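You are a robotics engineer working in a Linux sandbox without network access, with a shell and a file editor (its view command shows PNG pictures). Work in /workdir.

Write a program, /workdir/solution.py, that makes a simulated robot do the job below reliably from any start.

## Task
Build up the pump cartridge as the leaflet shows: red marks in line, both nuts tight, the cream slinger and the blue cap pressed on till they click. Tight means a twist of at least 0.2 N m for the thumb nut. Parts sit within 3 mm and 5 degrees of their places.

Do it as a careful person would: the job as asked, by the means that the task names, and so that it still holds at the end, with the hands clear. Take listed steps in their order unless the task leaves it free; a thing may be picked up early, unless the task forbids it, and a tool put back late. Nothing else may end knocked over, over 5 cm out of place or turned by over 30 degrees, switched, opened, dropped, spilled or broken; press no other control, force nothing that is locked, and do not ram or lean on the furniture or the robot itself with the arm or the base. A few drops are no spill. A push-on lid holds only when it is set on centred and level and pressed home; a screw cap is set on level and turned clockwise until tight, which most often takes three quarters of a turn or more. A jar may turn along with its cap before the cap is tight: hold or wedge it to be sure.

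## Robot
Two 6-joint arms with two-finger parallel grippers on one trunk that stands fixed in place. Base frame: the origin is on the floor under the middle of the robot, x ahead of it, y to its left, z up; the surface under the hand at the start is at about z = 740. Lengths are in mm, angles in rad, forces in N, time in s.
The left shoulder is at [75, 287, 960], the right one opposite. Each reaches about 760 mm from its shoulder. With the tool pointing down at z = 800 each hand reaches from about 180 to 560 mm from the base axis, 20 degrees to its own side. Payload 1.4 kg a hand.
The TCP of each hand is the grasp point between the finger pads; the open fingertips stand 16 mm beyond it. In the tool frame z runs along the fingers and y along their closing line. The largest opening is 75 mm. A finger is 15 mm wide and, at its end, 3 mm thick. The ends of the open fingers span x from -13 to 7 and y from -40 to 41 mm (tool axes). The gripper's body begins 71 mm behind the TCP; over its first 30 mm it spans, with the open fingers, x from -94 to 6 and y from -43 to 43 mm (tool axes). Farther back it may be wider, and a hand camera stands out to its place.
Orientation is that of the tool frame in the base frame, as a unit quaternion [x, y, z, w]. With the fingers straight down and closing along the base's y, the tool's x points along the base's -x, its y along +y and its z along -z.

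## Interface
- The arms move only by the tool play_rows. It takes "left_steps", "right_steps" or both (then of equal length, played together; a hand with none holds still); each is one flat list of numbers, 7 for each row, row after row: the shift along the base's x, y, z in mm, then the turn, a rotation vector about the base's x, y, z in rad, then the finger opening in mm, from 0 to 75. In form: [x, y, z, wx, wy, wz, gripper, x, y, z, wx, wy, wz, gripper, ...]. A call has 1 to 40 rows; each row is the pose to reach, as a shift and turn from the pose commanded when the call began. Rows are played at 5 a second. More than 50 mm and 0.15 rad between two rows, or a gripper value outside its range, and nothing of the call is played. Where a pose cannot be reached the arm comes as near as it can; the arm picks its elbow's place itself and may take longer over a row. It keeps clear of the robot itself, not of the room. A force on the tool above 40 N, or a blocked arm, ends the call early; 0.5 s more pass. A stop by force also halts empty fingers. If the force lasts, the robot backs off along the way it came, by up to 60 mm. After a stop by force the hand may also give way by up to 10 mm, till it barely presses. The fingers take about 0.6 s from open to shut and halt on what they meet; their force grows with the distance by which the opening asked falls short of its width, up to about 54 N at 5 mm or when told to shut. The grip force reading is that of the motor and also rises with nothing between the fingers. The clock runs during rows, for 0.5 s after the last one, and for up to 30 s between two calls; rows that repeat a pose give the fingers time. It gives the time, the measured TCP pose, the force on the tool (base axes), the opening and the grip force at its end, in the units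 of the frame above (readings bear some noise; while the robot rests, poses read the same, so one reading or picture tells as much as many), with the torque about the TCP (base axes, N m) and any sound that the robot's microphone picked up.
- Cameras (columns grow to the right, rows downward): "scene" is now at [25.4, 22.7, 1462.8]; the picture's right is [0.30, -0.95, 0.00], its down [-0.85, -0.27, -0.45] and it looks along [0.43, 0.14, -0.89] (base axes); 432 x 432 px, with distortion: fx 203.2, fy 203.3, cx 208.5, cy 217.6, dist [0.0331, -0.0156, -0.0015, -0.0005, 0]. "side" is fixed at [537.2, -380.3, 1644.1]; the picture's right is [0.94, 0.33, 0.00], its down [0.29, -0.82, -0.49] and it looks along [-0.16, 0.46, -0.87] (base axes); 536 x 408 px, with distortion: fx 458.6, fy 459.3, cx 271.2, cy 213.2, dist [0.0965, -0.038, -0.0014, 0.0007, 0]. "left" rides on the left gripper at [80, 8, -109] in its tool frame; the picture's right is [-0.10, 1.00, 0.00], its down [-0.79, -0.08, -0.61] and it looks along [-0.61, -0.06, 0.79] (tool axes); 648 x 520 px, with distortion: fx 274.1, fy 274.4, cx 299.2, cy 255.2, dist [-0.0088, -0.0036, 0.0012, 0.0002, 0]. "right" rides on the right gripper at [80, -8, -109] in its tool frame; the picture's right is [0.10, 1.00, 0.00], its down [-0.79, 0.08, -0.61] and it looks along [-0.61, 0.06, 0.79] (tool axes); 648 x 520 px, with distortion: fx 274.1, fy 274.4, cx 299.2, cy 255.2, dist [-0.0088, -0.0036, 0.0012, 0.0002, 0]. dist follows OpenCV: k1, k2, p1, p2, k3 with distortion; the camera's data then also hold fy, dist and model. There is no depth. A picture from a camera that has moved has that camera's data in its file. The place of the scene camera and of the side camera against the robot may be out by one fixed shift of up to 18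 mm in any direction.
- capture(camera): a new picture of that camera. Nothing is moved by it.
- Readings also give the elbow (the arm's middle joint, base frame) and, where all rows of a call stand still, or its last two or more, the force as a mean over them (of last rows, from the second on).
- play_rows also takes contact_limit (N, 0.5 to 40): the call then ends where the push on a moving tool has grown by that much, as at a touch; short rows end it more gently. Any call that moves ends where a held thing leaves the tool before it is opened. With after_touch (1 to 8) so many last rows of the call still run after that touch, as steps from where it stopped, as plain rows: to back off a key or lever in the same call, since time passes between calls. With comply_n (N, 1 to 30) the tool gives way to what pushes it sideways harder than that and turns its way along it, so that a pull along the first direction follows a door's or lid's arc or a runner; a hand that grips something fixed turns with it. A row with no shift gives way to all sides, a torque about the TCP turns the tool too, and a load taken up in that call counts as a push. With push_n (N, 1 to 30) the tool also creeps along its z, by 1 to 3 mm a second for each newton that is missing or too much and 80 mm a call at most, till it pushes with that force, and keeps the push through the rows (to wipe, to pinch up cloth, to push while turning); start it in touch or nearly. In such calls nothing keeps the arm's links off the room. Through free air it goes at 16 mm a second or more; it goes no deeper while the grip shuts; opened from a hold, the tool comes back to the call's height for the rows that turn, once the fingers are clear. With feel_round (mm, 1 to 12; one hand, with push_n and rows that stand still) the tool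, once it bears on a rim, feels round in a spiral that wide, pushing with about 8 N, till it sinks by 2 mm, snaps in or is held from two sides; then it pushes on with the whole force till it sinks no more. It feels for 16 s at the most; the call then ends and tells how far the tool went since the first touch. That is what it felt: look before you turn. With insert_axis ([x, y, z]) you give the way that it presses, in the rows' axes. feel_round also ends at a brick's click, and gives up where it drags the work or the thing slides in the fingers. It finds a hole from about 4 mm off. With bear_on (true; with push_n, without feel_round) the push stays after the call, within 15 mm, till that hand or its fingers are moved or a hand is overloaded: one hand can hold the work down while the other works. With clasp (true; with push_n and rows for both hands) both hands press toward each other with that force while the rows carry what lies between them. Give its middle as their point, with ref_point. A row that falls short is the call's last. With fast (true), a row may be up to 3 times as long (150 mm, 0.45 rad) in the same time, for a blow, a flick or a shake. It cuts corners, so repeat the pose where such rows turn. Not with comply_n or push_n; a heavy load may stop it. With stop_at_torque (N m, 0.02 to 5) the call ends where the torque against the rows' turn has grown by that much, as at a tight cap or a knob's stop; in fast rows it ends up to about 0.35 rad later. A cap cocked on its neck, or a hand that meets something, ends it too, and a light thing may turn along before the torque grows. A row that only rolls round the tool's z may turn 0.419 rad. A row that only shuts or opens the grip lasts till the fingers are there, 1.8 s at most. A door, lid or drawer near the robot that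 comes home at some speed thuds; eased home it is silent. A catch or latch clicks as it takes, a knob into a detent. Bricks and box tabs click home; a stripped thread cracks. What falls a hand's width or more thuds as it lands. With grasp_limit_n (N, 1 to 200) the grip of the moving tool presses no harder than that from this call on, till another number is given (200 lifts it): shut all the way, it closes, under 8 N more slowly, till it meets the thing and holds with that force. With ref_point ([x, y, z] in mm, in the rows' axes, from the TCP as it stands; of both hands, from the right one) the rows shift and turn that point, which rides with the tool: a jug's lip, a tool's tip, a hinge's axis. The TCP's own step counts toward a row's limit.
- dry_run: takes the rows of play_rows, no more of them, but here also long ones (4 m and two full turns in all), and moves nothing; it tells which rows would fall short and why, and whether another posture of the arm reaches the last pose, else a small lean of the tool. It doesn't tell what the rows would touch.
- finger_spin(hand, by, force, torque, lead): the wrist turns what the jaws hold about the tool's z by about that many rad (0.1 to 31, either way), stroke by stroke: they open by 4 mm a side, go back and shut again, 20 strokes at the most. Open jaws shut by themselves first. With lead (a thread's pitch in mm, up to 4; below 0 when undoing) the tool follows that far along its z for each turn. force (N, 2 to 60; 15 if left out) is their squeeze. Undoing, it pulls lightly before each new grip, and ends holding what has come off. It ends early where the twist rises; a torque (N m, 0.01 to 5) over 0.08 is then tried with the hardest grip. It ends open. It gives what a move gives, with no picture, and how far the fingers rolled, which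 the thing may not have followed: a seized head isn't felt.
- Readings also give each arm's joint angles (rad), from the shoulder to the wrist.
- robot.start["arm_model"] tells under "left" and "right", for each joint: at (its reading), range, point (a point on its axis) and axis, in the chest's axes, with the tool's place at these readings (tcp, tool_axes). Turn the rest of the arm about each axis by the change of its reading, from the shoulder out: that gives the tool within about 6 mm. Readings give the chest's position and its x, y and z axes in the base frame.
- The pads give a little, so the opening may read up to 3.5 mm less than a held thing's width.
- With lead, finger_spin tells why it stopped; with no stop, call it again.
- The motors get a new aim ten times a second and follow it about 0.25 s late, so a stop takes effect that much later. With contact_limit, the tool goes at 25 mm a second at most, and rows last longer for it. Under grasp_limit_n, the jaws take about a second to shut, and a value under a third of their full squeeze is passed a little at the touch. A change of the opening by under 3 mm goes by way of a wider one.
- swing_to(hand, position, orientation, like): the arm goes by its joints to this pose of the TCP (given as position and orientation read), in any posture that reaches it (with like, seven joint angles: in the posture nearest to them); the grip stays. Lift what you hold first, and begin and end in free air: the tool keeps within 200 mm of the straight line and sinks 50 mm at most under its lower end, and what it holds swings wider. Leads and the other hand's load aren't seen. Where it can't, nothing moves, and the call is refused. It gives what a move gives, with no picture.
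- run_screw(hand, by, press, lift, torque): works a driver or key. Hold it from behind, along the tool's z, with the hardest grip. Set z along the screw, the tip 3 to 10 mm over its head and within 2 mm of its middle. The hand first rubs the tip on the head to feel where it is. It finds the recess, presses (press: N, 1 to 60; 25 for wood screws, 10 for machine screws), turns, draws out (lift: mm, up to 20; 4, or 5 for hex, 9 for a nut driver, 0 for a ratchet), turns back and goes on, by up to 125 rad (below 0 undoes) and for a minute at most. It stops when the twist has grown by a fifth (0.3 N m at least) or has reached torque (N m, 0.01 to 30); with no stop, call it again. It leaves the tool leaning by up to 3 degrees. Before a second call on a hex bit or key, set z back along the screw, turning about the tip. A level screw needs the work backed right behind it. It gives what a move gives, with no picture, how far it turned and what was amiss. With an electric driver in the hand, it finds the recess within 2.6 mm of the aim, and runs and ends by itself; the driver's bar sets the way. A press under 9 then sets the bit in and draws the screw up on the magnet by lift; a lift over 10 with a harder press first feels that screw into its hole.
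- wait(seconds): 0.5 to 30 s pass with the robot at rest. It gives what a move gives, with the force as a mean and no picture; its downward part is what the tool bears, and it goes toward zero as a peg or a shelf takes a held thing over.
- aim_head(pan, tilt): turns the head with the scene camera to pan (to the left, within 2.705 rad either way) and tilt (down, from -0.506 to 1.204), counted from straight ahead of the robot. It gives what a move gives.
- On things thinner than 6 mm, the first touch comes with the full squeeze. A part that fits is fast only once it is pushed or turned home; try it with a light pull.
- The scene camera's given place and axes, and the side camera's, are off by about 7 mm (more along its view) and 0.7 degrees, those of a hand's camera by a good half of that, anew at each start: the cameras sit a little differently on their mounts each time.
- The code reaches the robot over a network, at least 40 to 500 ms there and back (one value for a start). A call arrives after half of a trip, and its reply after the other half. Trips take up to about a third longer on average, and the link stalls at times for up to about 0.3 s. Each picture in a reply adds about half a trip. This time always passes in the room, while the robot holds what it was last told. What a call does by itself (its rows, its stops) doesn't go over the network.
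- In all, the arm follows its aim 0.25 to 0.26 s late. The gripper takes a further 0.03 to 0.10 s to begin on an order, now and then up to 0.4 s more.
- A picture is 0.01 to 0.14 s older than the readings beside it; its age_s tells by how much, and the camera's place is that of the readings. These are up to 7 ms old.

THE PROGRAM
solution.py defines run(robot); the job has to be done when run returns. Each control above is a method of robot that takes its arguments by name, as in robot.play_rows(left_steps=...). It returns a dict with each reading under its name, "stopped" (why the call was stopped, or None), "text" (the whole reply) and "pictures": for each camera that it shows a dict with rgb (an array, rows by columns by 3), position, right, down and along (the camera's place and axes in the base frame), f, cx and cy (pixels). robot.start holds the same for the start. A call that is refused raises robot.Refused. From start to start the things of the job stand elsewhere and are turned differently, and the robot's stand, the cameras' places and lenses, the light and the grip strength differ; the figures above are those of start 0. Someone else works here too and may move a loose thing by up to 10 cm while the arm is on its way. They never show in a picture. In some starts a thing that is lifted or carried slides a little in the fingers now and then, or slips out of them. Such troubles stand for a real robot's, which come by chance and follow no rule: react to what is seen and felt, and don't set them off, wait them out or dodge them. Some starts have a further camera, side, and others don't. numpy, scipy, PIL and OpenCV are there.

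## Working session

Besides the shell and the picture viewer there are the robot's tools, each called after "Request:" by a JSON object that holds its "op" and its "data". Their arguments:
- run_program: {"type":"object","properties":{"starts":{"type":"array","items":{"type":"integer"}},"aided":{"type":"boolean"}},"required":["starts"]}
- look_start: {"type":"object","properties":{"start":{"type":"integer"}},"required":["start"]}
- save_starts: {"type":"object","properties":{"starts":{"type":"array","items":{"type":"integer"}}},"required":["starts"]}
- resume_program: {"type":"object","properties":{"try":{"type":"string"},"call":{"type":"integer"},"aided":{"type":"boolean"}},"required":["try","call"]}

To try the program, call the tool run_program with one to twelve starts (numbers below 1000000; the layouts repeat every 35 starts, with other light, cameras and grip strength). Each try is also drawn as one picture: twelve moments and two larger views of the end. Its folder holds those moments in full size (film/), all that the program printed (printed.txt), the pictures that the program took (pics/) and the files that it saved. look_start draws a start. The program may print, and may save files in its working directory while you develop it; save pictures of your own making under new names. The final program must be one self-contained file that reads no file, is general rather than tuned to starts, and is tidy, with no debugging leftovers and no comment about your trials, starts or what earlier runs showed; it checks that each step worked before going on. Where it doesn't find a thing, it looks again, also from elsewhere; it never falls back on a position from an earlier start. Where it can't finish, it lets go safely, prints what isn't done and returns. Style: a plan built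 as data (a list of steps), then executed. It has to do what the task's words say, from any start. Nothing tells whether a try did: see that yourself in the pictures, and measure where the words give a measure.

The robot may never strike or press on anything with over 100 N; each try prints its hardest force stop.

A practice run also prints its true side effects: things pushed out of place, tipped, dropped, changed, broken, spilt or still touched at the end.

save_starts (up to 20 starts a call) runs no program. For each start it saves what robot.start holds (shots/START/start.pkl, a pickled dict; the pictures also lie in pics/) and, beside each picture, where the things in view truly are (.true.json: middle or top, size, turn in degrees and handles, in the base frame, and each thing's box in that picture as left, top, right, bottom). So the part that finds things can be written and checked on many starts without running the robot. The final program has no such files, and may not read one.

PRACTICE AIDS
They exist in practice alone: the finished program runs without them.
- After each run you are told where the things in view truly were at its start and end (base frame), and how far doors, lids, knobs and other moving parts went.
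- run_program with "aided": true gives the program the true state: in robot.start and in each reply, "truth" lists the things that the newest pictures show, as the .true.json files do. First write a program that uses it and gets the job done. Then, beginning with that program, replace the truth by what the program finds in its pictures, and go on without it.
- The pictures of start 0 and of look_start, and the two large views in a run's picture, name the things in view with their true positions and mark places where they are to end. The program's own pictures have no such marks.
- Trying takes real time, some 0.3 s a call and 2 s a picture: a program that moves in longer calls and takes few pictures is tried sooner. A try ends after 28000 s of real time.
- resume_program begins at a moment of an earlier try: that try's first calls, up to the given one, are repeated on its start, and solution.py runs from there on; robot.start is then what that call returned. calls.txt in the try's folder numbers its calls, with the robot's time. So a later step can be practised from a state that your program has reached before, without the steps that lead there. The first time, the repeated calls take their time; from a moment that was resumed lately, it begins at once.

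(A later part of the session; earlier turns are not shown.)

```bash
cd /workdir; cat src/c_parts.py src/d_vision.py
```

```text
# ---------------------------------------------------------------- the parts

# Colours, as middle and spread of (log red/green, log green/blue, log brightness) against the wood round about.
WOOD = (0, 0, 0), (0.1, 0.12, 0.5)
STEEL = (-0.18, -0.33, 0), (0.07, 0.09, 2)
WHITE = (-0.18, -0.3, 0), (0.12, 0.15, 5)
NAVY = (-0.37, -0.5, -0.2), (0.08, 0.09, 0.8)
BLACK = (-0.12, -0.25, -1.3), (0.09, 0.15, 0.5)
BROWN = (0.3, 0.12, -0.9), (0.1, 0.17, 0.6)
BRASS = (0.07, 0.6, 0), (0.13, 0.22, 1.2)
CREAM = (-0.15, -0.15, 0.5), (0.05, 0.07, 0.35)
BLUE = (-0.55, -0.82, -0.2), (0.17, 0.17, 1)
RED = (0.65, 0, -0.4), (0.15, 0.12, 0.8)


@dataclass(eq=False)
class Kind:
    """A sort of thing. Its frame lies in the middle of its foot; red marks face -y."""

    name: str
    colour: tuple
    shape: Shape
    alike: int = 1  # how many turns about z look the same (ROUND: all)
    reversible: bool = False
    mass: float = 0.0
    pinches: list = field(default_factory=list)

    @cached_property
    def size(self):
        return np.ptp(self.shape.corners, axis=0)

    @cached_property
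    def end_for_end(self):
        return pose(self.shape.centre) @ turn(Y, np.pi) @ pose(-self.shape.centre)

    @cached_property
    def symmetries(self):
        turns = turn(Z, angles(self.alike))
        return np.concatenate([turns, turns @ self.end_for_end]) if self.reversible else turns


def pinch(across, width, z, x=0.0, y=0.0, cost=0.0):
    """A way to grip: the closing direction, the width there, the point between the pads, and how poor a way it is."""
    return across, width, np.array([x, y, z], float), cost


ROUND = 24
STUDS = (40.8, -40.8)
PIN_HOLES = [(27.7, 17.1), (-27.7, 17.1)]
SLOT = oblong(9.4, 15.4)
PORT = 21.5
TRAY_SLOT = (96, -68, 0)


def plate(name, height, mass, *bores, alike=1):
    shape = Shape(Solid(oblong(104, 60, 21), 0, height, bores=[*bores, *[(7.8, x, 0) for x in STUDS]], soft=0.1))
    pinches = [pinch(Y, 60, z, x, cost=abs(x) / 15 + max(z / height - 0.55, 0)) for x in (0, 24, -24) for z in (5.5, 8.5)]
    if bores[0][0] > 40:
        pinches += [pinch(X, 31.5, height - 5, x, cost=2) for x in (36.2, -36.2)]
    return Kind(name, STEEL, shape, alike, mass=mass, pinches=pinches)


def vane(name, colour, height):
    pinches = [pinch(Y, 4, height - 1.5, x, cost=abs(x) / 15) for x in (0, 1.5, -1.5, 3.2, -3.2, 5, -5)]
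    pinches += [pinch(X, 13, height - 1.5, cost=0.5)]
    return Kind(name, colour, Shape(Solid(oblong(13, 4), 0, height)), 2, True, 0.002, pinches)


def rotor_body(z0, z1, sockets=()):
    """A disc with two slots along x: two halves and the web between them."""
    arc = np.linspace(0, 1, 17) * (np.pi - 0.25) + 0.125
    half = 21 * np.c_[np.cos(arc), np.sin(arc)]
    return Solid(half, z0, z1), Solid(-half, z0, z1), Solid(oblong(15.2, 5.6), z0 - 0.1, z1 + 0.1, sockets=sockets)


def body_pinches(*heights):
    return [pinch(rot(a * DEG * Z) @ Y, 42, z, cost=0.7) for a in (-60, -30, 0, 30, 60) for z in heights]


STAND = Kind("stand", NAVY, Shape(
    Solid(oblong(150, 110), 2.3, 13.7, soft=0.4),
    Solid(oblong(104, 60, 21), 13.7, 34, pits=[SLOT, *[circle(7.1, *hole) for hole in PIN_HOLES]]),
    *[Solid(circle(5.7, x), 34, 108.5, soft=0.3) for x in STUDS]),
    pinches=[pinch(Y, 60, 23, x, cost=abs(x) / 60) for x in (0, 24, -24)]
    + [pinch(rot(a * Z) @ X, 6, 47, x, cost=1) for x in STUDS for a in angles(16)[:8]])
STAND_SWEEP = Shape(Solid(oblong(190, 150), 0, 60))
LEAFLET = Kind("leaflet", WHITE, Shape(Solid(oblong(170, 420), 0, 262, top=oblong(4, 420, x=68), soft=2)))
PLATE_TRAY = Kind("plate tray", WOOD, Shape(Solid(oblong(280, 260), 0, 15, soft=0.5,
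                                                  pits=[oblong(15.4, 9.4, 0, *TRAY_SLOT[:2])])))
PARTS_TRAY = Kind("parts tray", WOOD, Shape(Solid(oblong(280, 240), 0, 15, soft=0.5, pits=[
    oblong(5.4, 14.7, 0, -105, -25), oblong(5.4, 14.7, 0, -105, -80),
    circle(18.6, 30, 70), circle(7, 100, 75), circle(7, 100, 5)])))

THICK_RING = plate("thick stator ring", 22, 0.66, (48, 0, 2), *[(7.6, *hole) for hole in PIN_HOLES])
MIDDLE_PLATE = plate("middle plate", 10, 0.41, (19.3, 0, 0), alike=2)
THIN_RING = plate("thin stator ring", 16, 0.48, (48, 0, 2))
COVER = plate("end cover", 12, 0.18, (18.5, 0, 0), (7, 0, PORT), (7, 0, -PORT))
TALL_ROTOR = Kind(
    "tall rotor", STEEL,
    Shape(*rotor_body(10.5, 32), Solid(oblong(8, 13.6), 32, 52, soft=0.3), Solid(oblong(8, 13.6), 0, 10.5, soft=0.3)),
    alike=2, mass=0.22, pinches=[pinch(X, 8, 42), pinch(Y, 14, 42), *body_pinches(18, 26)])
SHORT_ROTOR = Kind(
    "short rotor", STEEL, Shape(*rotor_body(0, 15.5, [SLOT]), Solid(circle(12), 15.5, 44, soft=0.3)),
    alike=2, mass=0.15, pinches=[*[pinch(rot(a * Z) @ X, 12, 31) for a in angles(12)[:6]], *body_pinches(8)])
LONG_VANE = vane("long vane", BLACK, 21)
SHORT_VANE = vane("short vane", BROWN, 15)
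PIN = Kind("dowel pin", STEEL, Shape(Solid(circle(4.2), 0, 1.3, top=circle(5.9)), Solid(circle(5.9), 1.3, 24.7),
                                     Solid(circle(5.9), 24.7, 26, top=circle(4.2))),
           ROUND, True, 0.005, [pinch(Y, 6, 20), pinch(Y, 6, 22.5, cost=0.3)])
WASHER = Kind("washer", STEEL, Shape(Solid(circle(18), 0, 4, bores=[(7.6, 0, 0)])), ROUND, True, 0.005,
              [pinch(Y, 18, 2), pinch(Y, 18, 4.3, cost=0.5), pinch(Z, 4, 2, 8, cost=1)])
NUT = Kind("thumb nut", BRASS, Shape(Solid(circle(14.6), 0, 6.6, bores=[(7, 0, 0)], soft=0.3),
                                     Solid(circle(25.2), 6.6, 17.7, bores=[(7, 0, 0)], soft=0.3)),
           ROUND, mass=0.06, pinches=[pinch(Y, 24.5, 11), pinch(Y, 24.5, 14, cost=0.4), pinch(Y, 15, 0.5, cost=0.8),
                                      pinch(Y, 15, -2, cost=1), pinch(Y, 15, -3.5, cost=1.3),
                                      pinch(Z, 18, 9, 5, cost=1), pinch(Y, 24.5, 17.5, cost=1.5)])
BUSH = Kind("bearing bush", BRASS, Shape(Solid(circle(17), 0, 9, bores=[(13.4, 0, 0)]),
                                         Solid(circle(23.4), 9, 16.7, bores=[(13.4, 0, 0)], soft=0.25)),
            ROUND, mass=0.03, pinches=[pinch(Y, 24, 14.5), pinch(Y, 24, 16, cost=0.3), pinch(Y, 17, 3, cost=0.8)])
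SLINGER = Kind("slinger", CREAM, Shape(Solid(circle(23.6), 0, 11.8, sockets=[circle(13)], soft=0.25)),
               ROUND, mass=0.005, pinches=[pinch(Y, 24, 7), pinch(Y, 24, 9, cost=0.3), pinch(Y, 24, 3, cost=0.3),
                                            pinch(Y, 24, 12.5, cost=1.5)])
CAP = Kind("blue cap", BLUE, Shape(Solid(circle(6), 0, 8.8), Solid(circle(13.8), 8.8, 24.6, soft=0.25)),
           ROUND, mass=0.003, pinches=[pinch(Y, 14, 19), pinch(Y, 14, 22.5, cost=0.3), pinch(Y, 6, 3, cost=0.6)])
VALVE = Kind("red valve", RED, Shape(Solid(circle(6), 0, 8.6), Solid(circle(13.6), 8.6, 18, soft=0.25),
                                     Solid(circle(13.6), 18, 19.5, top=circle(10.6), soft=0.25)),
             ROUND, mass=0.003, pinches=[pinch(Y, 14, 14), pinch(Y, 14, 16.5, cost=0.3), pinch(Y, 6, 2, cost=0.6),
                                          pinch(Y, 14, 19, cost=1.5)])

FIXTURES = [STAND, LEAFLET, PARTS_TRAY, PLATE_TRAY]
PLATES = [THICK_RING, MIDDLE_PLATE, THIN_RING, COVER]
MARKED = [THICK_RING, THIN_RING, COVER]
ROTORS = [TALL_ROTOR, SHORT_ROTOR]

# The holders that the parts tray has for some of the parts, in the tray's frame.
NESTS = {LONG_VANE: [flat(-105, y, 9, np.pi / 2) for y in (85, 30)],
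         PIN: [flat(-40, y, 6) for y in (85, 30)],
         WASHER: [flat(-40, y, 22) for y in (-25, -80)]}


# ---------------------------------------------------------------- fitting shapes to pictures

LINEAR_LIGHT = ((np.arange(256) / 128) ** 2.2).astype(np.float32)


def sample(image, pixels, interpolation=cv2.INTER_LINEAR):
    return cv2.remap(image, pixels.astype(np.float32), None, interpolation, borderMode=cv2.BORDER_REPLICATE)


class Picture:
    """A picture of a hand's camera. Its pose T and the grippers in it are filled in by the world model."""

    def __init__(self, data):
        self.rgb = np.ascontiguousarray(data["rgb"], np.uint8)
        self.size = np.array(self.rgb.shape[1::-1])
        self.focal = np.array([data["f"], data.get("fy", data["f"])])
        self.middle = np.array([data["cx"], data["cy"]])
        self.distortion = data.get("dist", np.zeros(5))
        self.T, self.grippers, self.arm, self.postures = pose(), [], None, []

    def project(self, points):
        """The pixels of points given in the camera's frame."""
        k1, k2, p1, p2, _ = self.distortion
        x, y = np.moveaxis(np.clip(points[..., :2] / np.maximum(points[..., 2:], 1), -2, 2), -1, 0)
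        r2 = x * x + y * y
        scale = 1 + k1 * r2 + k2 * r2 * r2 + 2 * p1 * y + 2 * p2 * x
        return np.stack([x * scale + p2 * r2, y * scale + p1 * r2], -1) * self.focal + self.middle

    def pixels(self, points):
        return self.project(apply(inv(self.T), points))

    def shows(self, pixels, border=3):
        return np.all((pixels > border) & (pixels < self.size - 1 - border), axis=-1)

    def distance(self, point):
        return norm(self.T[:3, 3] - point)

    def cover(self, bodies, corner=(0, 0), size=None):
        """A mask of the pixels that the bodies (pairs of shape and pose) take up."""
        mask = np.zeros((self.size if size is None else size)[::-1], np.uint8)
        for shape, T in bodies:
            for solid in shape.solids:
                outline = np.round((self.pixels(apply(T, solid.corners)) - corner) * 8).astype(np.int32)
                cv2.fillConvexPoly(mask, cv2.convexHull(outline), 1, shift=3)
        return mask


class View:
    """The piece of a picture round one place, with the bodies that may stand in the way of it."""

    def __init__(self, picture, centre, radius, bodies=()):
        self.picture, self.camera, self.eye = picture, inv(picture.T), picture.T[:3, 3]
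        ball = picture.pixels(centre + 1.1 * radius * unit(np.array(list(product((-1, 0, 1), repeat=3)))))
        self.corner = np.clip(ball.min(0) - 6, 0, picture.size - 12).astype(int)
        self.size = np.clip(ball.max(0) + 6, self.corner + 12, picture.size).astype(int) - self.corner
        self.window = np.s_[self.corner[1]:self.corner[1] + self.size[1], self.corner[0]:self.corner[0] + self.size[0]]
        self.light = cv2.GaussianBlur(LINEAR_LIGHT[picture.rgb[self.window]], (0, 0), 0.6)
        self.grain = {}
        self.screens = []
        way, depth = unit(centre - self.eye), picture.distance(centre)
        for shape, T, grow in [(*body, 1.0) for body in picture.grippers] + [(*body, -0.2) for body in bodies]:
            for solid in shape.solids:
                offset = apply(T, solid.centre) - self.eye
                if norm(np.cross(offset, way)) < solid.radius + radius and offset @ way < depth + solid.radius + radius:
                    self.screens.append((solid, inv(T), grow))

    def direction(self, blur):
        """For each pixel, how clearly an edge runs through it and which way (as a doubled angle)."""
        if blur not in self.grain:
            image = cv2.GaussianBlur(self.picture.rgb[self.window].astype(np.float32), (0, 0), blur)
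            gradient = (cv2.Sobel(image, -1, 1, 0) + 1j * cv2.Sobel(image, -1, 0, 1)) / 8
            self.grain[blur] = (gradient ** 2).sum(2) / ((np.abs(gradient) ** 2).sum(2) + 16 / blur)
        return self.grain[blur]

    def outline(self, shape, T):
        """The shape's visible edge points: pixel, normal, length in pixels, group, and motion with the pose."""
        C = self.camera @ T
        edges = shape.edges(inv(C)[:3, 3])
        edges = edges[self.picture.shows(self.picture.project(apply(C, edges[:, :3])))]
        for solid, frame, grow in self.screens:
            edges = edges[~solid.hides(apply(frame @ T, edges[:, :3]), apply(frame, self.eye), grow)]
        points = apply(C, edges[:, :3])
        pixels = self.picture.project(points)
        piece = self.picture.project(points + edges[:, 3:6] @ C[:3, :3].T) - pixels
        normal = unit(np.c_[-piece[:, 1], piece[:, 0]])
        slope = np.c_[normal * self.picture.focal, -(normal * (pixels - self.picture.middle)).sum(1)]
        slope = slope / np.maximum(points[:, 2:], 1) @ C[:3, :3]
        return (pixels - self.corner, normal, norm(piece, axis=1), edges[:, 6].astype(int),
                np.c_[slope, np.cross(edges[:, :3], slope)])

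    def slide(self, shape, T, reach):
        """The shift in pixels (up to reach) at which the outline lies best on edges, and the length that does."""
        pixels, normal, length, _, _ = self.outline(shape, T)
        if len(pixels) == 0:
            return np.zeros(2), 0.0, 0.0
        stride, skip = 1 + int(reach / 12), 1 + len(pixels) // 150
        steps = np.arange(-int(reach / stride), int(reach / stride) + 1) * stride
        shifts = np.array([shift for shift in product(steps, steps) if np.hypot(*shift) <= reach + 0.5])
        at = np.clip(np.round(pixels[::skip]).astype(int) + shifts[:, None], 0, self.size - 1)
        wanted = (length * (normal @ (1, -1j)) ** 2)[::skip] * skip
        agreed = (self.direction(0.6 + 0.5 * stride)[at[..., 1], at[..., 0]] * wanted).real.sum(1)
        return shifts[agreed.argmax()], agreed.max(), length.sum()

    def steps(self, pixels, normal, reach):
        """Where the picture changes most steeply along each normal, and how clearly that is an edge (0 to 1)."""
        s = np.arange(-reach - 1, reach + 1.01, 0.5)
        line = pixels[:, None] + normal[:, None] * s[:, None]
        aside = 0.6 * np.c_[normal[:, 1], -normal[:, 0]][:, None]
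        one, other = (sample(self.light, line + sign * aside, cv2.INTER_CUBIC) for sign in (1, -1))
        profile = (one + other) / 2
        slope = norm(profile[:, 2:] - profile[:, :-2], axis=2)
        before, here, after = slope[:, :-2], slope[:, 1:-1], slope[:, 2:]
        peak = (here >= before) & (here > after)
        place = s[2:-2] + 0.25 * peak * (before - after) / np.minimum(before - 2 * here + after, -1e-9)
        across = np.maximum(here ** 2 - ((one - other)[:, 2:-2] ** 2).sum(2), 0)
        across *= peak * 58 ** 2 / np.maximum(profile[:, 2:-2].mean(2), 0.01) ** 1.1
        return place, across / (across + 50) * (across > 5)


@dataclass
class Fit:
    T: np.ndarray
    information: np.ndarray
    matched: float
    seen: float
    holes: float = 0.0  # above zero as far as the holes are there, below zero as far as they are missing

    @property
    def quality(self):
        return self.matched / max(self.seen, 1)


def align(shape, start, prior, views, reach, play=0.1, T=None):
    """Fit a shape's edges to the views, from about `reach` pixels off. Each view may be out by `play` pixels."""
    T = start if T is None else T
    first = 6 + 2 * len(views)
    stiffness = np.diag(np.r_[np.zeros(6), np.full(2 * len(views), play ** -2), shape.soft ** -2])
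    stiffness[:6, :6] = np.linalg.inv(prior)
    d = np.zeros(len(stiffness))
    if play > 1:
        d[6:first] = np.concatenate([view.slide(shape, T, 3 * play)[0] for view in views])
    for reach in [r for r in (12, 8, 5, 3) if r < 1.5 * reach] + [2, 2]:
        rows = []
        for k, view in enumerate(views):
            pixels, normal, length, group, motion = view.outline(shape, T)
            if len(pixels):
                J, own = np.zeros((len(pixels), len(d))), slice(6 + 2 * k, 8 + 2 * k)
                J[:, :6], J[:, own] = motion, normal
                J[np.arange(len(J)), first + group] = norm(motion[:, :3], axis=1)
                place, strength = view.steps(pixels + d[own], normal, reach)
                rows.append((J, length, place + (normal @ d[own])[:, None], strength, group % 4 == HOLE))
        if not rows:
            return Fit(start, np.zeros((6, 6)), 0, 0)
        J, length, place, strength, hole = map(np.concatenate, zip(*rows))
        d[:6] = 0
        pull = stiffness[:, :6] @ untwist(inv(start) @ T)
        for width in reach * np.array([0.6, 0.4, 0.3]):
            trust = strength / (1 + ((place - (J @ d)[:, None]) / width) ** 2) ** 2
            best = np.arange(len(J)), trust.argmax(1)
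            weight = trust[best] * np.minimum(length / 3, 1) / (0.7 * width) ** 2
            H = J.T @ (J * weight[:, None])
            d = np.linalg.solve(H + stiffness, J.T @ (weight * place[best]) - pull)
        T = T @ twist(d[:6])
    information = H[:6, :6] - H[:6, 6:] @ np.linalg.solve((H + stiffness)[6:, 6:], H[6:, :6])
    return Fit(T, information, trust[best] @ length, length.sum(), (trust[best] - 0.35) @ (length * hole))


def nudged(shape, T, prior, views, shifts):
    """The likeliest change of the pose that shifts the shape's middle by so many pixels in each view."""
    steps = np.r_[np.zeros((1, 3)), np.eye(3), np.cross(np.eye(3), shape.centre)] * 0.01
    points = apply(T, shape.centre + steps)
    J = np.vstack([(pixels[1:] - pixels[0]).T * 100 for pixels in (view.picture.pixels(points) for view in views)])
    return T @ twist(prior @ J.T @ np.linalg.solve(J @ prior @ J.T + np.eye(len(J)) / 2, np.concatenate(shifts)))
```

```bash
cd /workdir; cat src/e_world.py
```

```text
# ---------------------------------------------------------------- what is known of the arms and the things

class Frame:
    """Something with a pose in a parent's frame, whose six unknowns the world model keeps track of."""

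    def __init__(self, world, T, covariance, parent=None):
        self.world, self.local, self.parent = world, T, parent
        self.columns = world.enrol(self, covariance)

    @property
    def T(self):
        return self.local if self.parent is None else self.parent.T @ self.local

    def motion(self):
        """How the pose moves, in its own axes, with each unknown of the world model."""
        if self.parent is None:
            J = np.zeros((6, len(self.world.P)))
        else:
            J = adjoint(inv(self.local)) @ self.parent.motion()
        J[:, self.columns] += np.eye(6)
        return J

    def correct(self, d):
        self.local = self.local @ twist(d)

    def loosen(self, covariance):
        self.world.P[self.columns, self.columns] += covariance

    def reset(self, local, covariance, parent=None):
        self.local, self.parent = local, parent
        self.world.P[self.columns] = self.world.P[:, self.columns] = 0
        self.loosen(covariance)

    def reframe(self, change):
        """Lay the frame's axes differently, with no change in what is known."""
        A, P = adjoint(inv(change)), self.world.P
        P[self.columns] = A @ P[self.columns]
        P[:, self.columns] = P[:, self.columns] @ A.T
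        self.local = self.local @ change

    def attach(self, parent):
        """From now on ride with another parent (None: the room)."""
        local, J, P = self.T, self.motion(), self.world.P
        if parent is not None:
            local = inv(parent.T) @ local
            J = J - adjoint(inv(local)) @ parent.motion()
        P[self.columns] = J @ P
        P[:, self.columns] = P @ J.T
        self.local, self.parent = local, parent


class Thing(Frame):
    def __init__(self, world, kind, T, covariance):
        super().__init__(world, T, covariance)
        self.kind, self.shape, self.fitted = kind, kind.shape, False
        self.proof = 0.0  # how much the pictures so far speak for its lying this way round

    @property
    def centre(self):
        return apply(self.T, self.shape.centre)

    @property
    def body(self):
        return self.shape, self.T


class Arm:
    """Where an arm's tool truly is, from its readings and the errors of its joints as far as they are learnt."""

    BASE, OFFSET, GAIN, FLEX, SLACK = (slice(k, k + 6) for k in range(0, 30, 6))
    PLAY = np.array([0.12, 0.12, 0.12, 0.2, 0.2, 0.3]) * DEG

    def __init__(self, world, name):
        self.world, self.name = world, name
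        self.chain = Chain(1 if name == "left" else -1)
        self.usual_weight = self.chain.weight(MID_POSTURE)
        self.errors = np.zeros(30)
        self.errors[self.FLEX] = 0.006
        doubt = np.r_[np.repeat([4, 0.01], 3), np.repeat([0.02, 0.035], 3), np.repeat([0.01, 0.004], 6), self.PLAY]
        self.columns = world.enrol(self, np.diag(doubt ** 2))
        self.camera = Frame(world, self.chain.mount, scatter((3, 2, 4), 0.3), self)
        self.q, self.opening, self.held = MID_POSTURE, WIDEST, None
        self.force, self.torque = np.zeros(3), np.zeros(3)

    @property
    def base(self):
        return pose(self.chain.points[0]) @ twist(self.errors[self.BASE]) @ pose(-self.chain.points[0])

    @property
    def T(self):
        return self.forward(self.q)

    @property
    def body(self):
        return gripper(round(self.opening, 1)), self.T

    def weight(self, q):
        return self.chain.weight(q, self.held) - self.usual_weight

    def error(self, q):
        e = self.errors
        return e[self.OFFSET] + e[self.GAIN] * (q - MID_POSTURE) + e[self.FLEX] * self.weight(q) + e[self.SLACK]

    def forward(self, q):
        return self.base @ self.chain.forward(q + self.error(q))

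    def inverse(self, T):
        q = true = self.chain.inverse(inv(self.base) @ T)
        for _ in range(3):
            q = true - self.error(q)
        return q

    def motion(self):
        T, base = self.T, self.base
        joints = np.kron(np.eye(2), T[:3, :3].T @ base[:3, :3]) @ self.chain.jacobian(self.q + self.error(self.q))
        J = np.zeros((6, len(self.world.P)))
        J[:, self.columns] = np.hstack([adjoint(inv(T) @ base @ pose(self.chain.points[0])), joints,
                                        joints * (self.q - MID_POSTURE), joints * self.weight(self.q), joints])
        return J

    def correct(self, d):
        self.errors += d

    def slacken(self, keep):
        """Forget all but a share of what is known of the joints' play."""
        P, slack = self.world.P, np.r_[self.columns][self.SLACK]
        self.errors[self.SLACK] *= keep
        P[slack] *= keep
        P[:, slack] *= keep
        P[slack, slack] += (1 - keep ** 2) * self.PLAY ** 2

    def moved(self, q, opening):
        if norm(q - self.q) > 0.0015:
            self.slacken(0.9 * np.exp(-norm(q - self.q) / 0.5))
        self.q, self.opening = q, opening


class World:
    """A Kalman filter over the errors of both arms and the poses of all things found."""

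    def __init__(self, robot):
        self.robot, self.P, self.owners, self.things = robot, np.zeros((0, 0)), [], []
        self.arms = self.left, self.right = Hand(self, "left"), Hand(self, "right")
        self.doubt = self.P.copy()
        self.wall, self.bench, self.lost, self.misses, self.clicks = flat(0, -425, 0), None, [], [], 0

    def enrol(self, owner, covariance):
        columns = slice(len(self.P), len(self.P) + len(covariance))
        self.P = np.pad(self.P, (0, len(covariance)))
        self.P[columns, columns] = covariance
        self.owners.append(owner)
        return columns

    def add(self, kind, T, covariance):
        self.things.append(Thing(self, kind, T, covariance))
        return self.things[-1]

    def lose(self, thing):
        """Note that a thing has to be looked for again."""
        self.lost.append((thing.kind, thing.centre))
        if thing.kind is not STAND:
            self.things.remove(thing)

    def listen(self, reply):
        """Count the parts that are heard to snap in, less those that pop out again."""
        for line in reply["text"].splitlines():
            if line.startswith("heard"):
                self.clicks = max(self.clicks + line.count("snap") - line.count("pop"), 0)

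    @property
    def stand(self):
        return self.things[0]

    @property
    def holder(self):
        """The arm that holds something, if any."""
        return next((arm for arm in self.arms if arm.held), None)

    def all(self, kind):
        return [thing for thing in self.things if thing.kind is kind]

    def other(self, arm):
        return self.right if arm is self.left else self.left

    def bodies(self, *without):
        return [thing.body for thing in self.things if thing not in without]

    def obstacles(self, *without):
        """The room, and all things that no hand holds."""
        return self.bodies(self.left.held, self.right.held, *without) + [(WALL, self.wall), (BASE_PLATE, pose())]

    def learn(self, J, pull, gain):
        spread = self.P @ J.T
        self.P -= spread @ gain @ spread.T
        self.P = (self.P + self.P.T) / 2
        for owner in self.owners:
            owner.correct(spread[owner.columns] @ pull)

    def measure(self, J, surprise, noise):
        """Take in that the quantities which move as J says are larger than thought by `surprise`."""
        gain = np.linalg.inv(J @ self.P @ J.T + np.diag(np.square(noise)))
        self.learn(J, gain @ surprise, gain)

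    def rest(self, thing, height):
        """Take in that a thing stands level with its foot at this height."""
        T = thing.T
        J = np.kron(np.eye(2), T[:3, :3]) @ thing.motion()
        lean = np.cross(T[:3, 2] * np.sign(T[2, 2]), Z)
        self.measure(J[2:5], np.r_[height - T[2, 3], lean[:2]], (0.15, 0.001, 0.001))

    def place(self, picture, arm):
        picture.T, picture.grippers = arm.camera.T, [arm.body, self.other(arm).body]

    def sight(self, picture, arm, frame, shape, least=0.45):
        """Find a shape where the picture should show it and, if it is there, learn from that."""
        self.place(picture, arm)
        T = frame.T
        J = frame.motion() - adjoint(inv(T) @ picture.T) @ arm.camera.motion()
        prior = J @ self.P @ J.T + scatter(0.08, 0.08)
        doubt = np.sqrt(np.trace(prior[:3, :3]) + shape.radius ** 2 * np.trace(prior[3:, 3:]))
        view = View(picture, apply(T, shape.centre), shape.radius + 2 * doubt, self.bodies(frame))
        if frame is arm:
            view.screens = [screen for screen in view.screens if screen[2] < 0]
        motion = view.outline(shape, T)[4]
        if len(motion) < 8:
            return Fit(T, np.zeros((6, 6)), 0, 0)
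        reach = 2.5 * np.sqrt(np.percentile(((motion @ prior) * motion).sum(1), 80))
        guesses = [T]
        if reach > 3:
            turns = (0,) if reach < 15 else (0, -4, 4, -8, 8)
            guesses += [nudged(shape, turned, prior, [view], [view.slide(shape, turned, min(reach, 70))[0]])
                        for turned in T @ turn(Z, np.array(turns) * DEG)]
        fit = max((align(shape, T, prior, [view], min(reach, 3 + reach / 5), T=guess) for guess in guesses),
                  key=lambda fit: fit.matched)
        d = untwist(inv(T) @ fit.T)
        pull = np.linalg.solve(prior, d)
        if d @ pull > 40:
            fit.matched = 0
        if fit.quality >= least:
            self.learn(J, pull, np.linalg.solve(np.eye(6) + fit.information @ prior, fit.information))
            self.place(picture, arm)
        return fit
```

```bash
cd /workdir; cat src/f_find.py src/g_clear.py
```

```text
# ---------------------------------------------------------------- finding things

CELL = 2.5
GRID = np.stack(np.meshgrid(np.arange(140, 960, CELL), np.arange(-640, 880, CELL), [TABLE], indexing="ij"), -1)[:, :, 0]


def widened(mask, by):
    return cv2.dilate(mask.astype(np.uint8), cv2.getStructuringElement(cv2.MORPH_ELLIPSE, (2 * by + 1,) * 2))


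@lru_cache(24)
def tint(picture):
    """Each pixel's colour against that of the wood, which takes out the light and the camera's cast."""
    light = np.log(cv2.GaussianBlur(picture.rgb.astype(np.float32), (0, 0), 0.7) + 8)
    hue = light[..., :2] - light[..., 1:]
    warm = hue[::4, ::4][(hue[::4, ::4].sum(2) > 0.36) & (light[::4, ::4, 1] > 4)]
    hue -= np.median(warm, 0) if len(warm) > 500 else (0.21, 0.35)
    wood = (norm(hue, axis=2) < 0.09).astype(np.float32) + 1e-4
    ground = cv2.blur(light[..., 1] * wood, (61, 61)) / cv2.blur(wood, (61, 61))
    tints = np.clip(np.dstack([hue, light[..., 1] - ground]), (-0.65, -0.9, -1.98), (0.72, 0.72, 1.98))
    return (tints * 64).round().astype(np.int8)


def likeness(tints, colour):
    return np.exp(-0.5 * (((tints / np.float32(64) - np.float32(colour[0])) / np.float32(colour[1])) ** 2).sum(-1))


def from_above(pictures, height, value, bodies=(), unseen=0.0):
    """The mean of value(tints) over the pictures for each cell of the grid, at this height over the table."""
    total, weights = 0.02 * unseen, 0.02
    for picture in pictures:
        coarse = GRID[::4, ::4] + (1.5 * CELL, 1.5 * CELL, height)
        spread = np.dstack([picture.pixels(coarse), (300 / norm(coarse - picture.T[:3, 3], axis=2)) ** 3])
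        spread = cv2.resize(spread.astype(np.float32), GRID.shape[1::-1])
        clear = np.float32(1) - (widened(picture.cover(picture.grippers), 8) | widened(picture.cover(bodies), 3))
        seen = cv2.remap(np.dstack([value(tint(picture)) * clear, clear]), spread[..., :2], None, cv2.INTER_LINEAR)
        total, weights = total + seen[..., 0] * spread[..., 2], weights + seen[..., 1] * spread[..., 2]
    return total / weights


def bench_outline(pictures):
    """The cells of the grid that lie on the wooden bench."""
    wood = from_above(pictures, 0, lambda tints: likeness(tints, WOOD)) > 0.55
    _, labels, stats, _ = cv2.connectedComponentsWithStats(1 - widened(~wood, 4))
    largest = labels == 1 + stats[1:, cv2.CC_STAT_AREA].argmax()
    hull = cv2.convexHull(cv2.findNonZero(largest.astype(np.uint8)))
    return widened(cv2.fillConvexPoly(np.zeros(wood.shape, np.uint8), hull, 1), 4)


def pale_wood(tints):
    """Above zero on the trays' wood, below zero on the bench's."""
    return np.clip(tints @ np.float32([-0.4, 0.15, 0.05]), -1, 1) * likeness(tints, WOOD)


def spots(kind, pictures, bodies, area):
    """Patches of the kind's colour and size within an area, the clearest first, as poses of their middles."""
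    length, width = (26, 26) if kind in ROTORS else np.maximum(kind.size[:2], 11)
    band = 15 if length > 50 else 8
    half = int((np.hypot(length, width) / 2 + band) / CELL) + 2
    cells = np.dstack(np.mgrid[-half:half + 1, -half:half + 1]) * CELL
    yaws = np.arange(-np.pi / 2, np.pi / 2, 12 / length) if length > 50 else [0]
    best, where = np.zeros(GRID.shape[:2]), np.zeros(GRID.shape[:2] + (2,))
    for height in (13,) if length > 120 else (9, 22, 35):
        value = pale_wood if kind.colour is WOOD else lambda tints: likeness(tints, kind.colour)
        seen = from_above(pictures, height, value, bodies)
        for yaw in yaws:
            outside = (np.abs(cells @ turn(Z, yaw)[:2, :2]) - (length / 2, width / 2)).max(2)
            inner, outer = (outside < 0) & (outside > -30), (outside > 0) & (outside < band)
            score = cv2.filter2D(seen, -1, np.float32(inner / inner.sum() - outer / outer.sum())) * area
            where[score > best] = height, yaw
            best = np.maximum(best, score)
    while best.max() > 0.03:
        cell = np.unravel_index(best.argmax(), best.shape)
        yield flat(*GRID[cell][:2], TABLE + where[cell][0], where[cell][1])
        best[norm(GRID - GRID[cell], axis=2) < min(width + 5, 55)] = 0


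def attitudes(kind, upright):
    """The ways a thing may stand, or else lean on an edge or lie fallen over."""
    if kind in FIXTURES:
        return turn(Z, angles({LEAFLET: 1, STAND: 24}.get(kind, 4)))
    if kind in PLATES:
        tilts, spins = [(16, 8)], np.add.outer(angles(2), (-0.25, 0, 0.25)).ravel()
    else:
        tilts = [(30, 10), (60, 12), (90, 20)] + [(120, 16), (150, 8), (180, 1)] * (not kind.reversible)
        spins = [0] if kind.alike == ROUND else angles(16)[:8:1 if upright else 2]
    return [turn(Z, way) @ turn(Y, tilt * DEG) @ turn(Z, spin - way * (tilt < 45))
            for tilt, count in ([(0, 1)] if upright else tilts) for way in angles(count) for spin in spins]


def best_views(pictures, centre, radius, bodies, count):
    """Near views of a place from directions that differ."""
    ring = centre + np.c_[circle(min(radius, 60)), np.zeros(len(circle(min(radius, 60))))][::4]
    worth = {}
    for picture in pictures:
        free = picture.shows(picture.pixels(ring), 8)
        for shape, T in picture.grippers:
            free &= ~shape.hides(apply(inv(T), ring), apply(inv(T), picture.T[:3, 3]), 2)
        if free.mean() > 0.5:
            worth[picture] = free.mean() ** 2 / picture.distance(centre)
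    views = []
    while worth and len(views) < count:
        views.append(View(max(worth, key=worth.get), centre, radius, bodies))
        way = unit(centre - views[-1].eye)
        worth = {p: w * min(0.4 + norm(unit(centre - p.T[:3, 3]) - way), 1) for p, w in worth.items()
                 if p is not views[-1].picture}
    return views


def gap_below(shape, T, bodies):
    """How far a shape floats above the table and the other bodies (below zero: sinks into them)."""
    points = apply(T, shape.cloud)
    return min(points[:, 2].min() - TABLE, *[other.distance(apply(inv(B), points), 20).min() for other, B in bodies], 20)


def floor_under(points, bodies):
    """The height of the table, or of the highest level body, under each point."""
    floor = np.full(len(points), TABLE)
    for shape, T in bodies:
        local = apply(inv(T), points)
        for solid in shape.solids * int(tilt_of(T) < 0.1):
            local[:, 2] = solid.centre[2]
            floor = np.maximum(floor, np.where(solid.distance(local) < 0, T[2, 3] + solid.z1, 0))
    return floor


def near(bodies, centre, radius):
    return [(shape, T) for shape, T in bodies if norm(apply(T, shape.centre) - centre) < radius + shape.radius]


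def showing(points, normal, pictures, bodies):
    """Each picture that shows these points of a face, with their pixels and the square pixels to a square mm."""
    for picture in pictures:
        eye, pixels, middle = picture.T[:3, 3], picture.pixels(points), points.mean(0)
        screens = [(*body, 3) for body in picture.grippers] + [(*body, -2) for body in near(bodies, middle, 40)]
        hidden = any(shape.hides(apply(inv(T), points), apply(inv(T), eye), grow).any() for shape, T, grow in screens)
        if picture.shows(pixels).all() and not hidden:
            scale = picture.focal[0] / picture.distance(middle)
            yield picture, pixels[None], max(unit(eye - middle) @ normal - 0.15, 0) * scale ** 2


def redness(kind, T, pictures, bodies):
    """How much red the pictures show where a plate at T has its mark, in square pixels; below zero for none."""
    mark = apply(T, [[x, -30, z] for x in (-2, 0, 2) for z in np.array([0.3, 0.5, 0.7]) * kind.size[2]])
    total = 0.0
    for picture, pixels, scale in showing(mark, -T[:3, 1], pictures, bodies):
        red = sample(cv2.dilate(np.float32(tint(picture)[..., 0]), np.ones((3, 3))), pixels)
        total += (np.clip(red / 20, 0, 1).mean() - 0.4) * 8 * kind.size[2] * scale
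    return total


def hollowness(_, T, pictures, bodies):
    """How much of a dark hole they show where the slinger has its socket, in square pixels; below zero for none."""
    total = 0.0
    for picture, pixels, scale in showing(apply(T, np.r_[ring(0, 5), ring(0, 17)]), -T[:3, 2], pictures, bodies):
        middle, edge = np.median(sample(picture.rgb, pixels).mean(2).reshape(2, -1), axis=1) + 5
        total += (np.clip((1 - middle / edge) / 0.2, 0, 1) - 0.5) * 80 * scale
    return total


# For the parts whose outline hardly tells which way round they lie: the sign, its face, and the turn to the other way.
SIGNS = dict.fromkeys(MARKED, (redness, -Y, turn(Z, np.pi))) | {SLINGER: (hollowness, -Z, SLINGER.end_for_end)}


def way_round(kind, T, pictures, bodies):
    """Above zero as far as the pictures show a part's sign where T has it, below zero if they show it opposite."""
    if kind not in SIGNS:
        return 0.0
    sign, _, flip = SIGNS[kind]
    return sign(kind, T, pictures, bodies) - sign(kind, T @ flip, pictures, bodies)


@dataclass
class Finding:
    merit: float = -1.0
    kind: Kind = None
    T: np.ndarray = None
    proof: float = 0.0


def recognise(guesses, prior, pictures, bodies, loose=True):
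    """Which of the guesses (pairs of kind and pose) the pictures bear out best."""
    centre = np.mean([apply(T, kind.shape.centre) for kind, T in guesses], 0)
    radius, off = max(kind.shape.radius for kind, _ in guesses), 1.6 * np.sqrt(prior[0, 0])
    known = [body for body in bodies if body[0] not in (PLATE_TRAY.shape, PARTS_TRAY.shape)]
    views = best_views(pictures, centre, 1.1 * radius + off + 4, known if loose else bodies, 4)
    if not views:
        return Finding()
    reach = [off * view.picture.focal[0] / view.picture.distance(centre) for view in views]
    coloured = [likeness(tint(view.picture)[view.window], guesses[0][0].colour)
                * (1 - widened(view.picture.cover(known * loose + view.picture.grippers, view.corner, view.size), 2))
                for view in views]

    def explained(shape, T):
        inside = sum((widened(view.picture.cover([(shape, T)], view.corner, view.size), 1) * colour).sum()
                     for view, colour in zip(views, coloured))
        return (inside + 1) / (sum(colour.sum() for colour in coloured) + 3)

    def rough(kind, T):
        shifts, agreed, seen = zip(*[view.slide(kind.shape, T, far) for view, far in zip(views[:2], reach)])
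        moved = nudged(kind.shape, T, prior, views[:2], shifts)
        return sum(agreed) / (sum(seen) + 10) + 0.3 * explained(kind.shape, moved), T, moved

    findings = []
    for kind in dict.fromkeys(kind for kind, _ in guesses):
        for _, T, moved in sorted((rough(*guess) for guess in guesses if guess[0] is kind), key=lambda r: -r[0])[:6]:
            fit = align(kind.shape, T, prior, views, 3 + radius / 25, max(1.3 * np.mean(reach) / off, 1.5), moved)
            merit = fit.matched / (fit.seen + 10)
            if loose and radius < 80:
                merit += 0.3 * (explained(kind.shape, fit.T) - 1)
                merit -= 0.03 * max(abs(gap_below(kind.shape, fit.T, near(bodies, centre, radius))) - 3, 0)
            proof = way_round(kind, fit.T, pictures, bodies)
            details = fit.holes / (fit.seen + 10) * radius / 25 + 0.04 * np.tanh(proof / 20)
            findings.append((merit + details, Finding(merit, kind, fit.T, proof)))
    return max(findings, key=lambda entry: entry[0])[1]


def identify(kinds, spot, pictures, bodies, off=6.0):
    """Which of some kinds of one colour lies at about this spot, and how."""
    def resting(kind, attitude):
        T = spot @ attitude @ pose(-kind.shape.centre)
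        corners = apply(T, kind.shape.corners)
        floor = floor_under(corners, supports)
        levels = np.unique(np.r_[floor, floor_under(apply(spot, np.c_[circle(12), np.zeros(20)]), supports)].round())
        return [raised(T, (np.minimum(floor, level) - corners[:, 2]).max()) for level in levels]

    def best(upright, lean):
        guesses = [(kind, T) for kind in kinds for attitude in attitudes(kind, upright) for T in resting(kind, attitude)]
        prior = scatter((off, off, min(1.5 * lean, off)), (lean, lean, 12), pose(kinds[0].shape.centre))
        return recognise(guesses, prior, pictures, bodies)

    small = kinds[0].size[0] < 120
    supports = near(bodies, spot[:3, 3], 60) * int(small)
    standing = best(True, 3.5 if len(pictures) == 1 else 0.7)
    standing.merit += 0.06
    if standing.merit > (0.7 if kinds[0] in PLATES else 0.58) or not small:
        return standing
    return max(standing, best(False, 12), key=lambda finding: finding.merit)


# ---------------------------------------------------------------- keeping clear

RANDOM = np.random.default_rng(0)
RAISED_POSTURE = np.array([0, -0.5, 1.5, 1.3, 1.57, 0])
CUTS = np.array(FINGER)[::-1].T

# Balls as x, y, z, radius, and the share of the opening by which they move along y.
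HAND_CORNERS = np.array([(*corner, -1 if corner[2] == TIP else 1, side / 2) for side in (1, -1)
                         for solid in finger(side, 0) for corner in solid.high]
                        + [(*corner, 3, 0) for corner in GRIPPER_BODY[0].corners]
                        + [(x, y, z, 1, 0) for x, z in CAMERA_BOX for y in (-21, 0, 21)]
                        + [(88, y, -120, 13, 0) for y in (-9, 9)] + [(x, 0, -120, 13, 0) for x in (10, 35, 60)]
                        + [(-44, 0, -130, 45, 0)])
HAND_BALLS = np.array([(x, side * y, z, radius, side * share) for side in (1, -1) for x, y, z, radius, share in (
    (-2, 1.5, 8, 11, 0.5), (-9, 4, -11, 21, 0.5), (-22, 9, -37, 31, 0.5), (-60, 12, -58, 32, 0.5),
    (-18, 16, -80, 38, 0), (-68, 16, -80, 38, 0))] + [(88, 0, -120, 29, 0), (38, 0, -118, 28, 0), (-44, 0, -128, 44, 0)])
COLUMNS = np.array([(60, y, z, 62) for y in (300, -300) for z in (880, 950)] + [(0, 0, z, 55) for z in range(900, 1500, 80)])


def spread(balls, opening):
    """The middles of the balls for an opening, or for each of many."""
    return balls[:, :3] + np.multiply.outer(np.multiply.outer(opening, balls[:, 4]), Y)


def box_distance(*outside):
    outside = np.stack(np.broadcast_arrays(*outside))
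    return np.sqrt((np.maximum(outside, 0) ** 2).sum(0)) + np.minimum(outside.max(0), 0)


def hand_distance(points, shut, wide):
    """How far points in the tool's frame are from a hand whose fingers move between two openings."""
    x, y, z = points[..., 0], np.abs(points[..., 1]), points[..., 2]
    back, inside, outside = (np.interp(z, CUTS[0], CUTS[k]) for k in (1, 3, 4))
    fingers = box_distance(np.maximum(0.76 * (back - x), x - 7),
                           np.maximum(shut / 2 + inside - y, y - wide / 2 - outside), np.maximum(z - TIP, -70 - z))
    return np.minimum(fingers, np.maximum.reduce([np.abs(x + 43) - 54, y - 46, np.abs(z + 127) - 66]))


def hand_gap(tools, shut, wide, bodies, most=5.0, floor=TABLE):
    """The least gap, counted up to `most`, between the hand at each of the poses and the table or the bodies."""
    shut, wide = (np.broadcast_to(opening, len(tools)) for opening in (shut, wide))
    corners = apply(tools, spread(HAND_CORNERS, wide))
    gap = (corners[..., 2] - floor - HAND_CORNERS[:, 3]).min(1, initial=most)
    for shape, T in bodies:
        balls = apply(inv(T) @ tools, spread(HAND_BALLS, wide))
        rough = shape.hull.distance(balls.reshape(-1, 3)).reshape(balls.shape[:2]) - HAND_BALLS[:, 3]
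        close = np.flatnonzero((rough.min(1) < most + 8) & (gap > -2))
        for some in np.split(close, range(100, len(close), 100)) if len(close) else ():
            faces = shape.distance(apply(inv(T), corners[some]), 50) - HAND_CORNERS[:, 3]
            edges = hand_distance(apply(inv(tools[some]) @ T, shape.cloud), shut[some, None], wide[some, None])
            gap[some] = np.minimum.reduce([gap[some], faces.min(1), edges.min(1)])
    return gap


def link_balls(arm, q):
    """Balls round the upper arm (three), the forearm (three) and the wrist (two), for each posture."""
    p = np.moveaxis(arm.chain.frames(q)[1], -2, 0)
    middles = [p[k] + share * (p[k + 1] - p[k]) for k, share in
               ((1, 0.35), (1, 0.68), (1, 1), (2, 0.25), (2, 0.5), (2, 0.75), (3, 0), (3, 1))]
    return np.stack(middles, -2), np.array([45, 45, 65, 70, 62, 55, 58, 58])


def hand_balls(arm, q, opening):
    balls = HAND_BALLS
    if arm.held:
        size, centre = arm.held.kind.size, arm.held.shape.centre
        counts = np.ceil(size / 27).astype(int)
        middles = centre + ((np.array(list(np.ndindex(*counts))) + 0.5) / counts - 0.5) * size
        balls = np.r_[balls, [(*middle, norm(size / counts) / 2, 0) for middle in apply(arm.held.local, middles)]]
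    return apply(arm.forward(q), spread(balls, opening)), balls[:, 3]


def ball_gap(one, other):
    """The least gap between two sets of balls, for each posture."""
    gaps = norm(one[0][..., :, None, :] - other[0][..., None, :, :], axis=-1) - one[1][:, None] - other[1]
    return gaps.min((-1, -2))


def body_gap(balls, bodies):
    """The least gap between balls and the table or the hulls of bodies, for each posture."""
    points = balls[0].reshape(-1, 3)
    distance = np.min([points[:, 2] - TABLE] + [shape.hull.distance(apply(inv(T), points)) for shape, T in bodies], 0)
    return (distance.reshape(balls[0].shape[:-1]) - balls[1]).min(-1)


def arm_gap(arm, q, opening):
    """How far the arm's links keep from the room, and its hand from the robot's trunk and its own arm."""
    links, sizes = link_balls(arm, q)
    tools = arm.chain.forward(q)
    hand = apply(tools, spread(HAND_CORNERS, opening)), HAND_CORNERS[:, 3]
    return np.minimum.reduce([
        body_gap((links[..., 1:, :], sizes[1:]), arm.world.obstacles()),
        body_gap((hand[0] + 50 * Z, hand[1] + 5), [(BASE_PLATE, flat(0, 0, 50))]),
        ball_gap(hand, (COLUMNS[:, :3], COLUMNS[:, 3] + 8)),
        ball_gap((links[..., 3:, :], sizes[3:]), (COLUMNS[:, :3], COLUMNS[:, 3])),
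        ball_gap(hand, (links[..., :5, :], sizes[:5])),
        ball_gap((links, sizes), (COLUMNS[4:, :3], COLUMNS[4:, 3]))])


def mutual_gap(arm, q, other, p, hands=True):
    """How far one arm at q keeps from the other at p; the hands may be left to a finer test."""
    links, far_links = link_balls(arm, q), link_balls(other, p)
    hand, far_hand = hand_balls(arm, q, arm.opening), hand_balls(other, p, other.opening)
    gaps = [ball_gap(links, far_links) - 55, ball_gap(links, far_hand) - 40, ball_gap(hand, far_links) - 40]
    return np.minimum.reduce(gaps + [ball_gap(hand, far_hand)] * hands)


def free_gap(arm, q, opening):
    """How much air there is round the whole arm and what it holds."""
    other = arm.world.other(arm)
    return np.minimum.reduce([arm_gap(arm, q, opening) + 12, mutual_gap(arm, q, other, other.q),
                              body_gap(hand_balls(arm, q, opening), arm.world.obstacles())])


def rest_posture(arm):
    return arm.chain.inverse(flat(300, arm.chain.side * 285, 960) @ DOWN)


def route(arm, start, goal, opening):
    """Postures that lead from one posture to another through free air, or None."""
    def ways_out(q):
        T = arm.forward(q)
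        inward = unit((arm.chain.points[0] - T[:3, 3]) * (1, 1, 0))
        return arm.inverse(np.array([raised(T, 50), shifted(T, 110 * Z + 30 * inward), T @ pose(-70 * Z),
                                     shifted(T, 110 * Z + 50 * X), shifted(T, 50 * Z + 110 * inward)]))

    def is_free(q):
        wanted = np.min([least - 3 + caution * 30 * norm(q - end, axis=1) for end, least in ends], axis=0,
                        initial=10 + 12 * caution)
        return free_gap(arm, q, opening) > wanted

    ends = [(q, free_gap(arm, q, opening)) for q in (start, goal)]
    rest, halfway = rest_posture(arm), (start + goal) / 2
    shares = RANDOM.uniform(0, 1, (14, 6)) ** (2, 0.4, 0.4, 1, 1, 2)
    stops = np.vstack([ways_out(start), ways_out(goal), rest, halfway + shares * (rest - (0, 0.1, 0.2, 0.2, 0, 0) - halfway)])
    for count, caution in ((0, 1), (200, 1), (100, 0.25)):
        more = RANDOM.choice([start, goal, RAISED_POSTURE], count) + RANDOM.normal(0, 1, (count, 6)) * RANDOM.uniform(0.1, 0.5, (count, 1))
        stops = np.r_[stops, more][arm.chain.room(np.r_[stops, more]) > 0]
        nodes = np.vstack([start, goal, stops[is_free(stops)]])
        lengths, open_legs = cdist(nodes, nodes) + 0.2, set()
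        for _ in range(400):
            before, path = dijkstra(lengths, indices=1, return_predecessors=True)[1], [0]
            if before[0] < 0:
                break
            while path[-1] != 1:
                path.append(before[path[-1]])
            for a, b in pairwise(path):
                if (a, b) not in open_legs and not is_free(np.linspace(nodes[a], nodes[b], 1 + int(14 * lengths[a, b]))).all():
                    lengths[a, b] = lengths[b, a] = 0
                    break
                open_legs.add((a, b))
            else:
                return nodes[path]
    return None


def viewpoints(arm, points, elevation, taken=(), shun=(), floor=TABLE, along=np.zeros(3)):
    """Postures from which the arm's camera has a near and open view of some points, the best first.

    The view should rise at about `elevation` degrees, differ from the eyes taken so far and, if a line is given, run
    along it. The hand stays above `floor`, and the arm keeps clear of the other one in each of the postures to shun.
    """
    world, count, target, mount = arm.world, 4000, np.mean(points, 0), arm.chain.mount
    other = world.other(arm)
    yaw, pitch, roll = RANDOM.uniform((-150, -55, -45), (150, 100, 45), (count, 3)).T * DEG
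    distance = 120 + 260 * RANDOM.uniform(0, 1, count) ** 2 + 1.5 * norm(points - target, axis=1).max()
    rays = unit(RANDOM.uniform((-0.75, -0.8, 1), (0.75, 0.1, 1), (count, 3))) @ mount[:3, :3].T
    turns = turn(Z, yaw) @ turn(Y, -pitch) @ turn(X, roll) @ DOWN
    tools = pose(target) @ turns @ pose(-mount[:3, 3] - distance[:, None] * rays)
    q, back = arm.inverse(tools), -(turns[:, :3, :3] @ rays[..., None])[..., 0]
    cost = distance / 70 + 2 * np.abs(np.arcsin(back[:, 2]) - elevation * DEG) + 0.3 * norm(q - arm.q, axis=1)
    cost -= 5 * np.abs(back @ along)
    for eye in taken:
        cost += 3 * np.maximum(back @ unit(eye - target) - 0.3, 0)
    seen = apply(inv(tools @ mount), points)
    framed = np.all(np.abs(seen[..., :2]) < (1, 0.86) * seen[..., 2:], axis=(1, 2))
    some = np.flatnonzero((arm.chain.room(q) > 0.08) & framed & (tools[:, 2, 3] > floor + TIP))
    some = some[np.argsort(cost[some])]
    covered = gripper(round(arm.opening)).hides(apply(inv(tools[some]), points).reshape(-1, 3), mount[:3, 3], 4)
    some = some[~covered.reshape(len(some), len(points)).any(1)]
    some = some[free_gap(arm, q[some], arm.opening) > 18]
    for posture in shun:
        some = some[mutual_gap(arm, q[some], other, posture) > 18]
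    some = some[:30]
    screens = [other.body] + [body for body in near(world.bodies(other.held), target, 80) if body[0].radius > 50]
    for k in some:
        eye = target + distance[k] * back[k]
        hidden = [shape.hides(apply(inv(T), points), apply(inv(T), eye), -1) for shape, T in screens]
        cost[k] += 4 * np.any(hidden, axis=0).mean()
    return q[some[np.argsort(cost[some])]]
```

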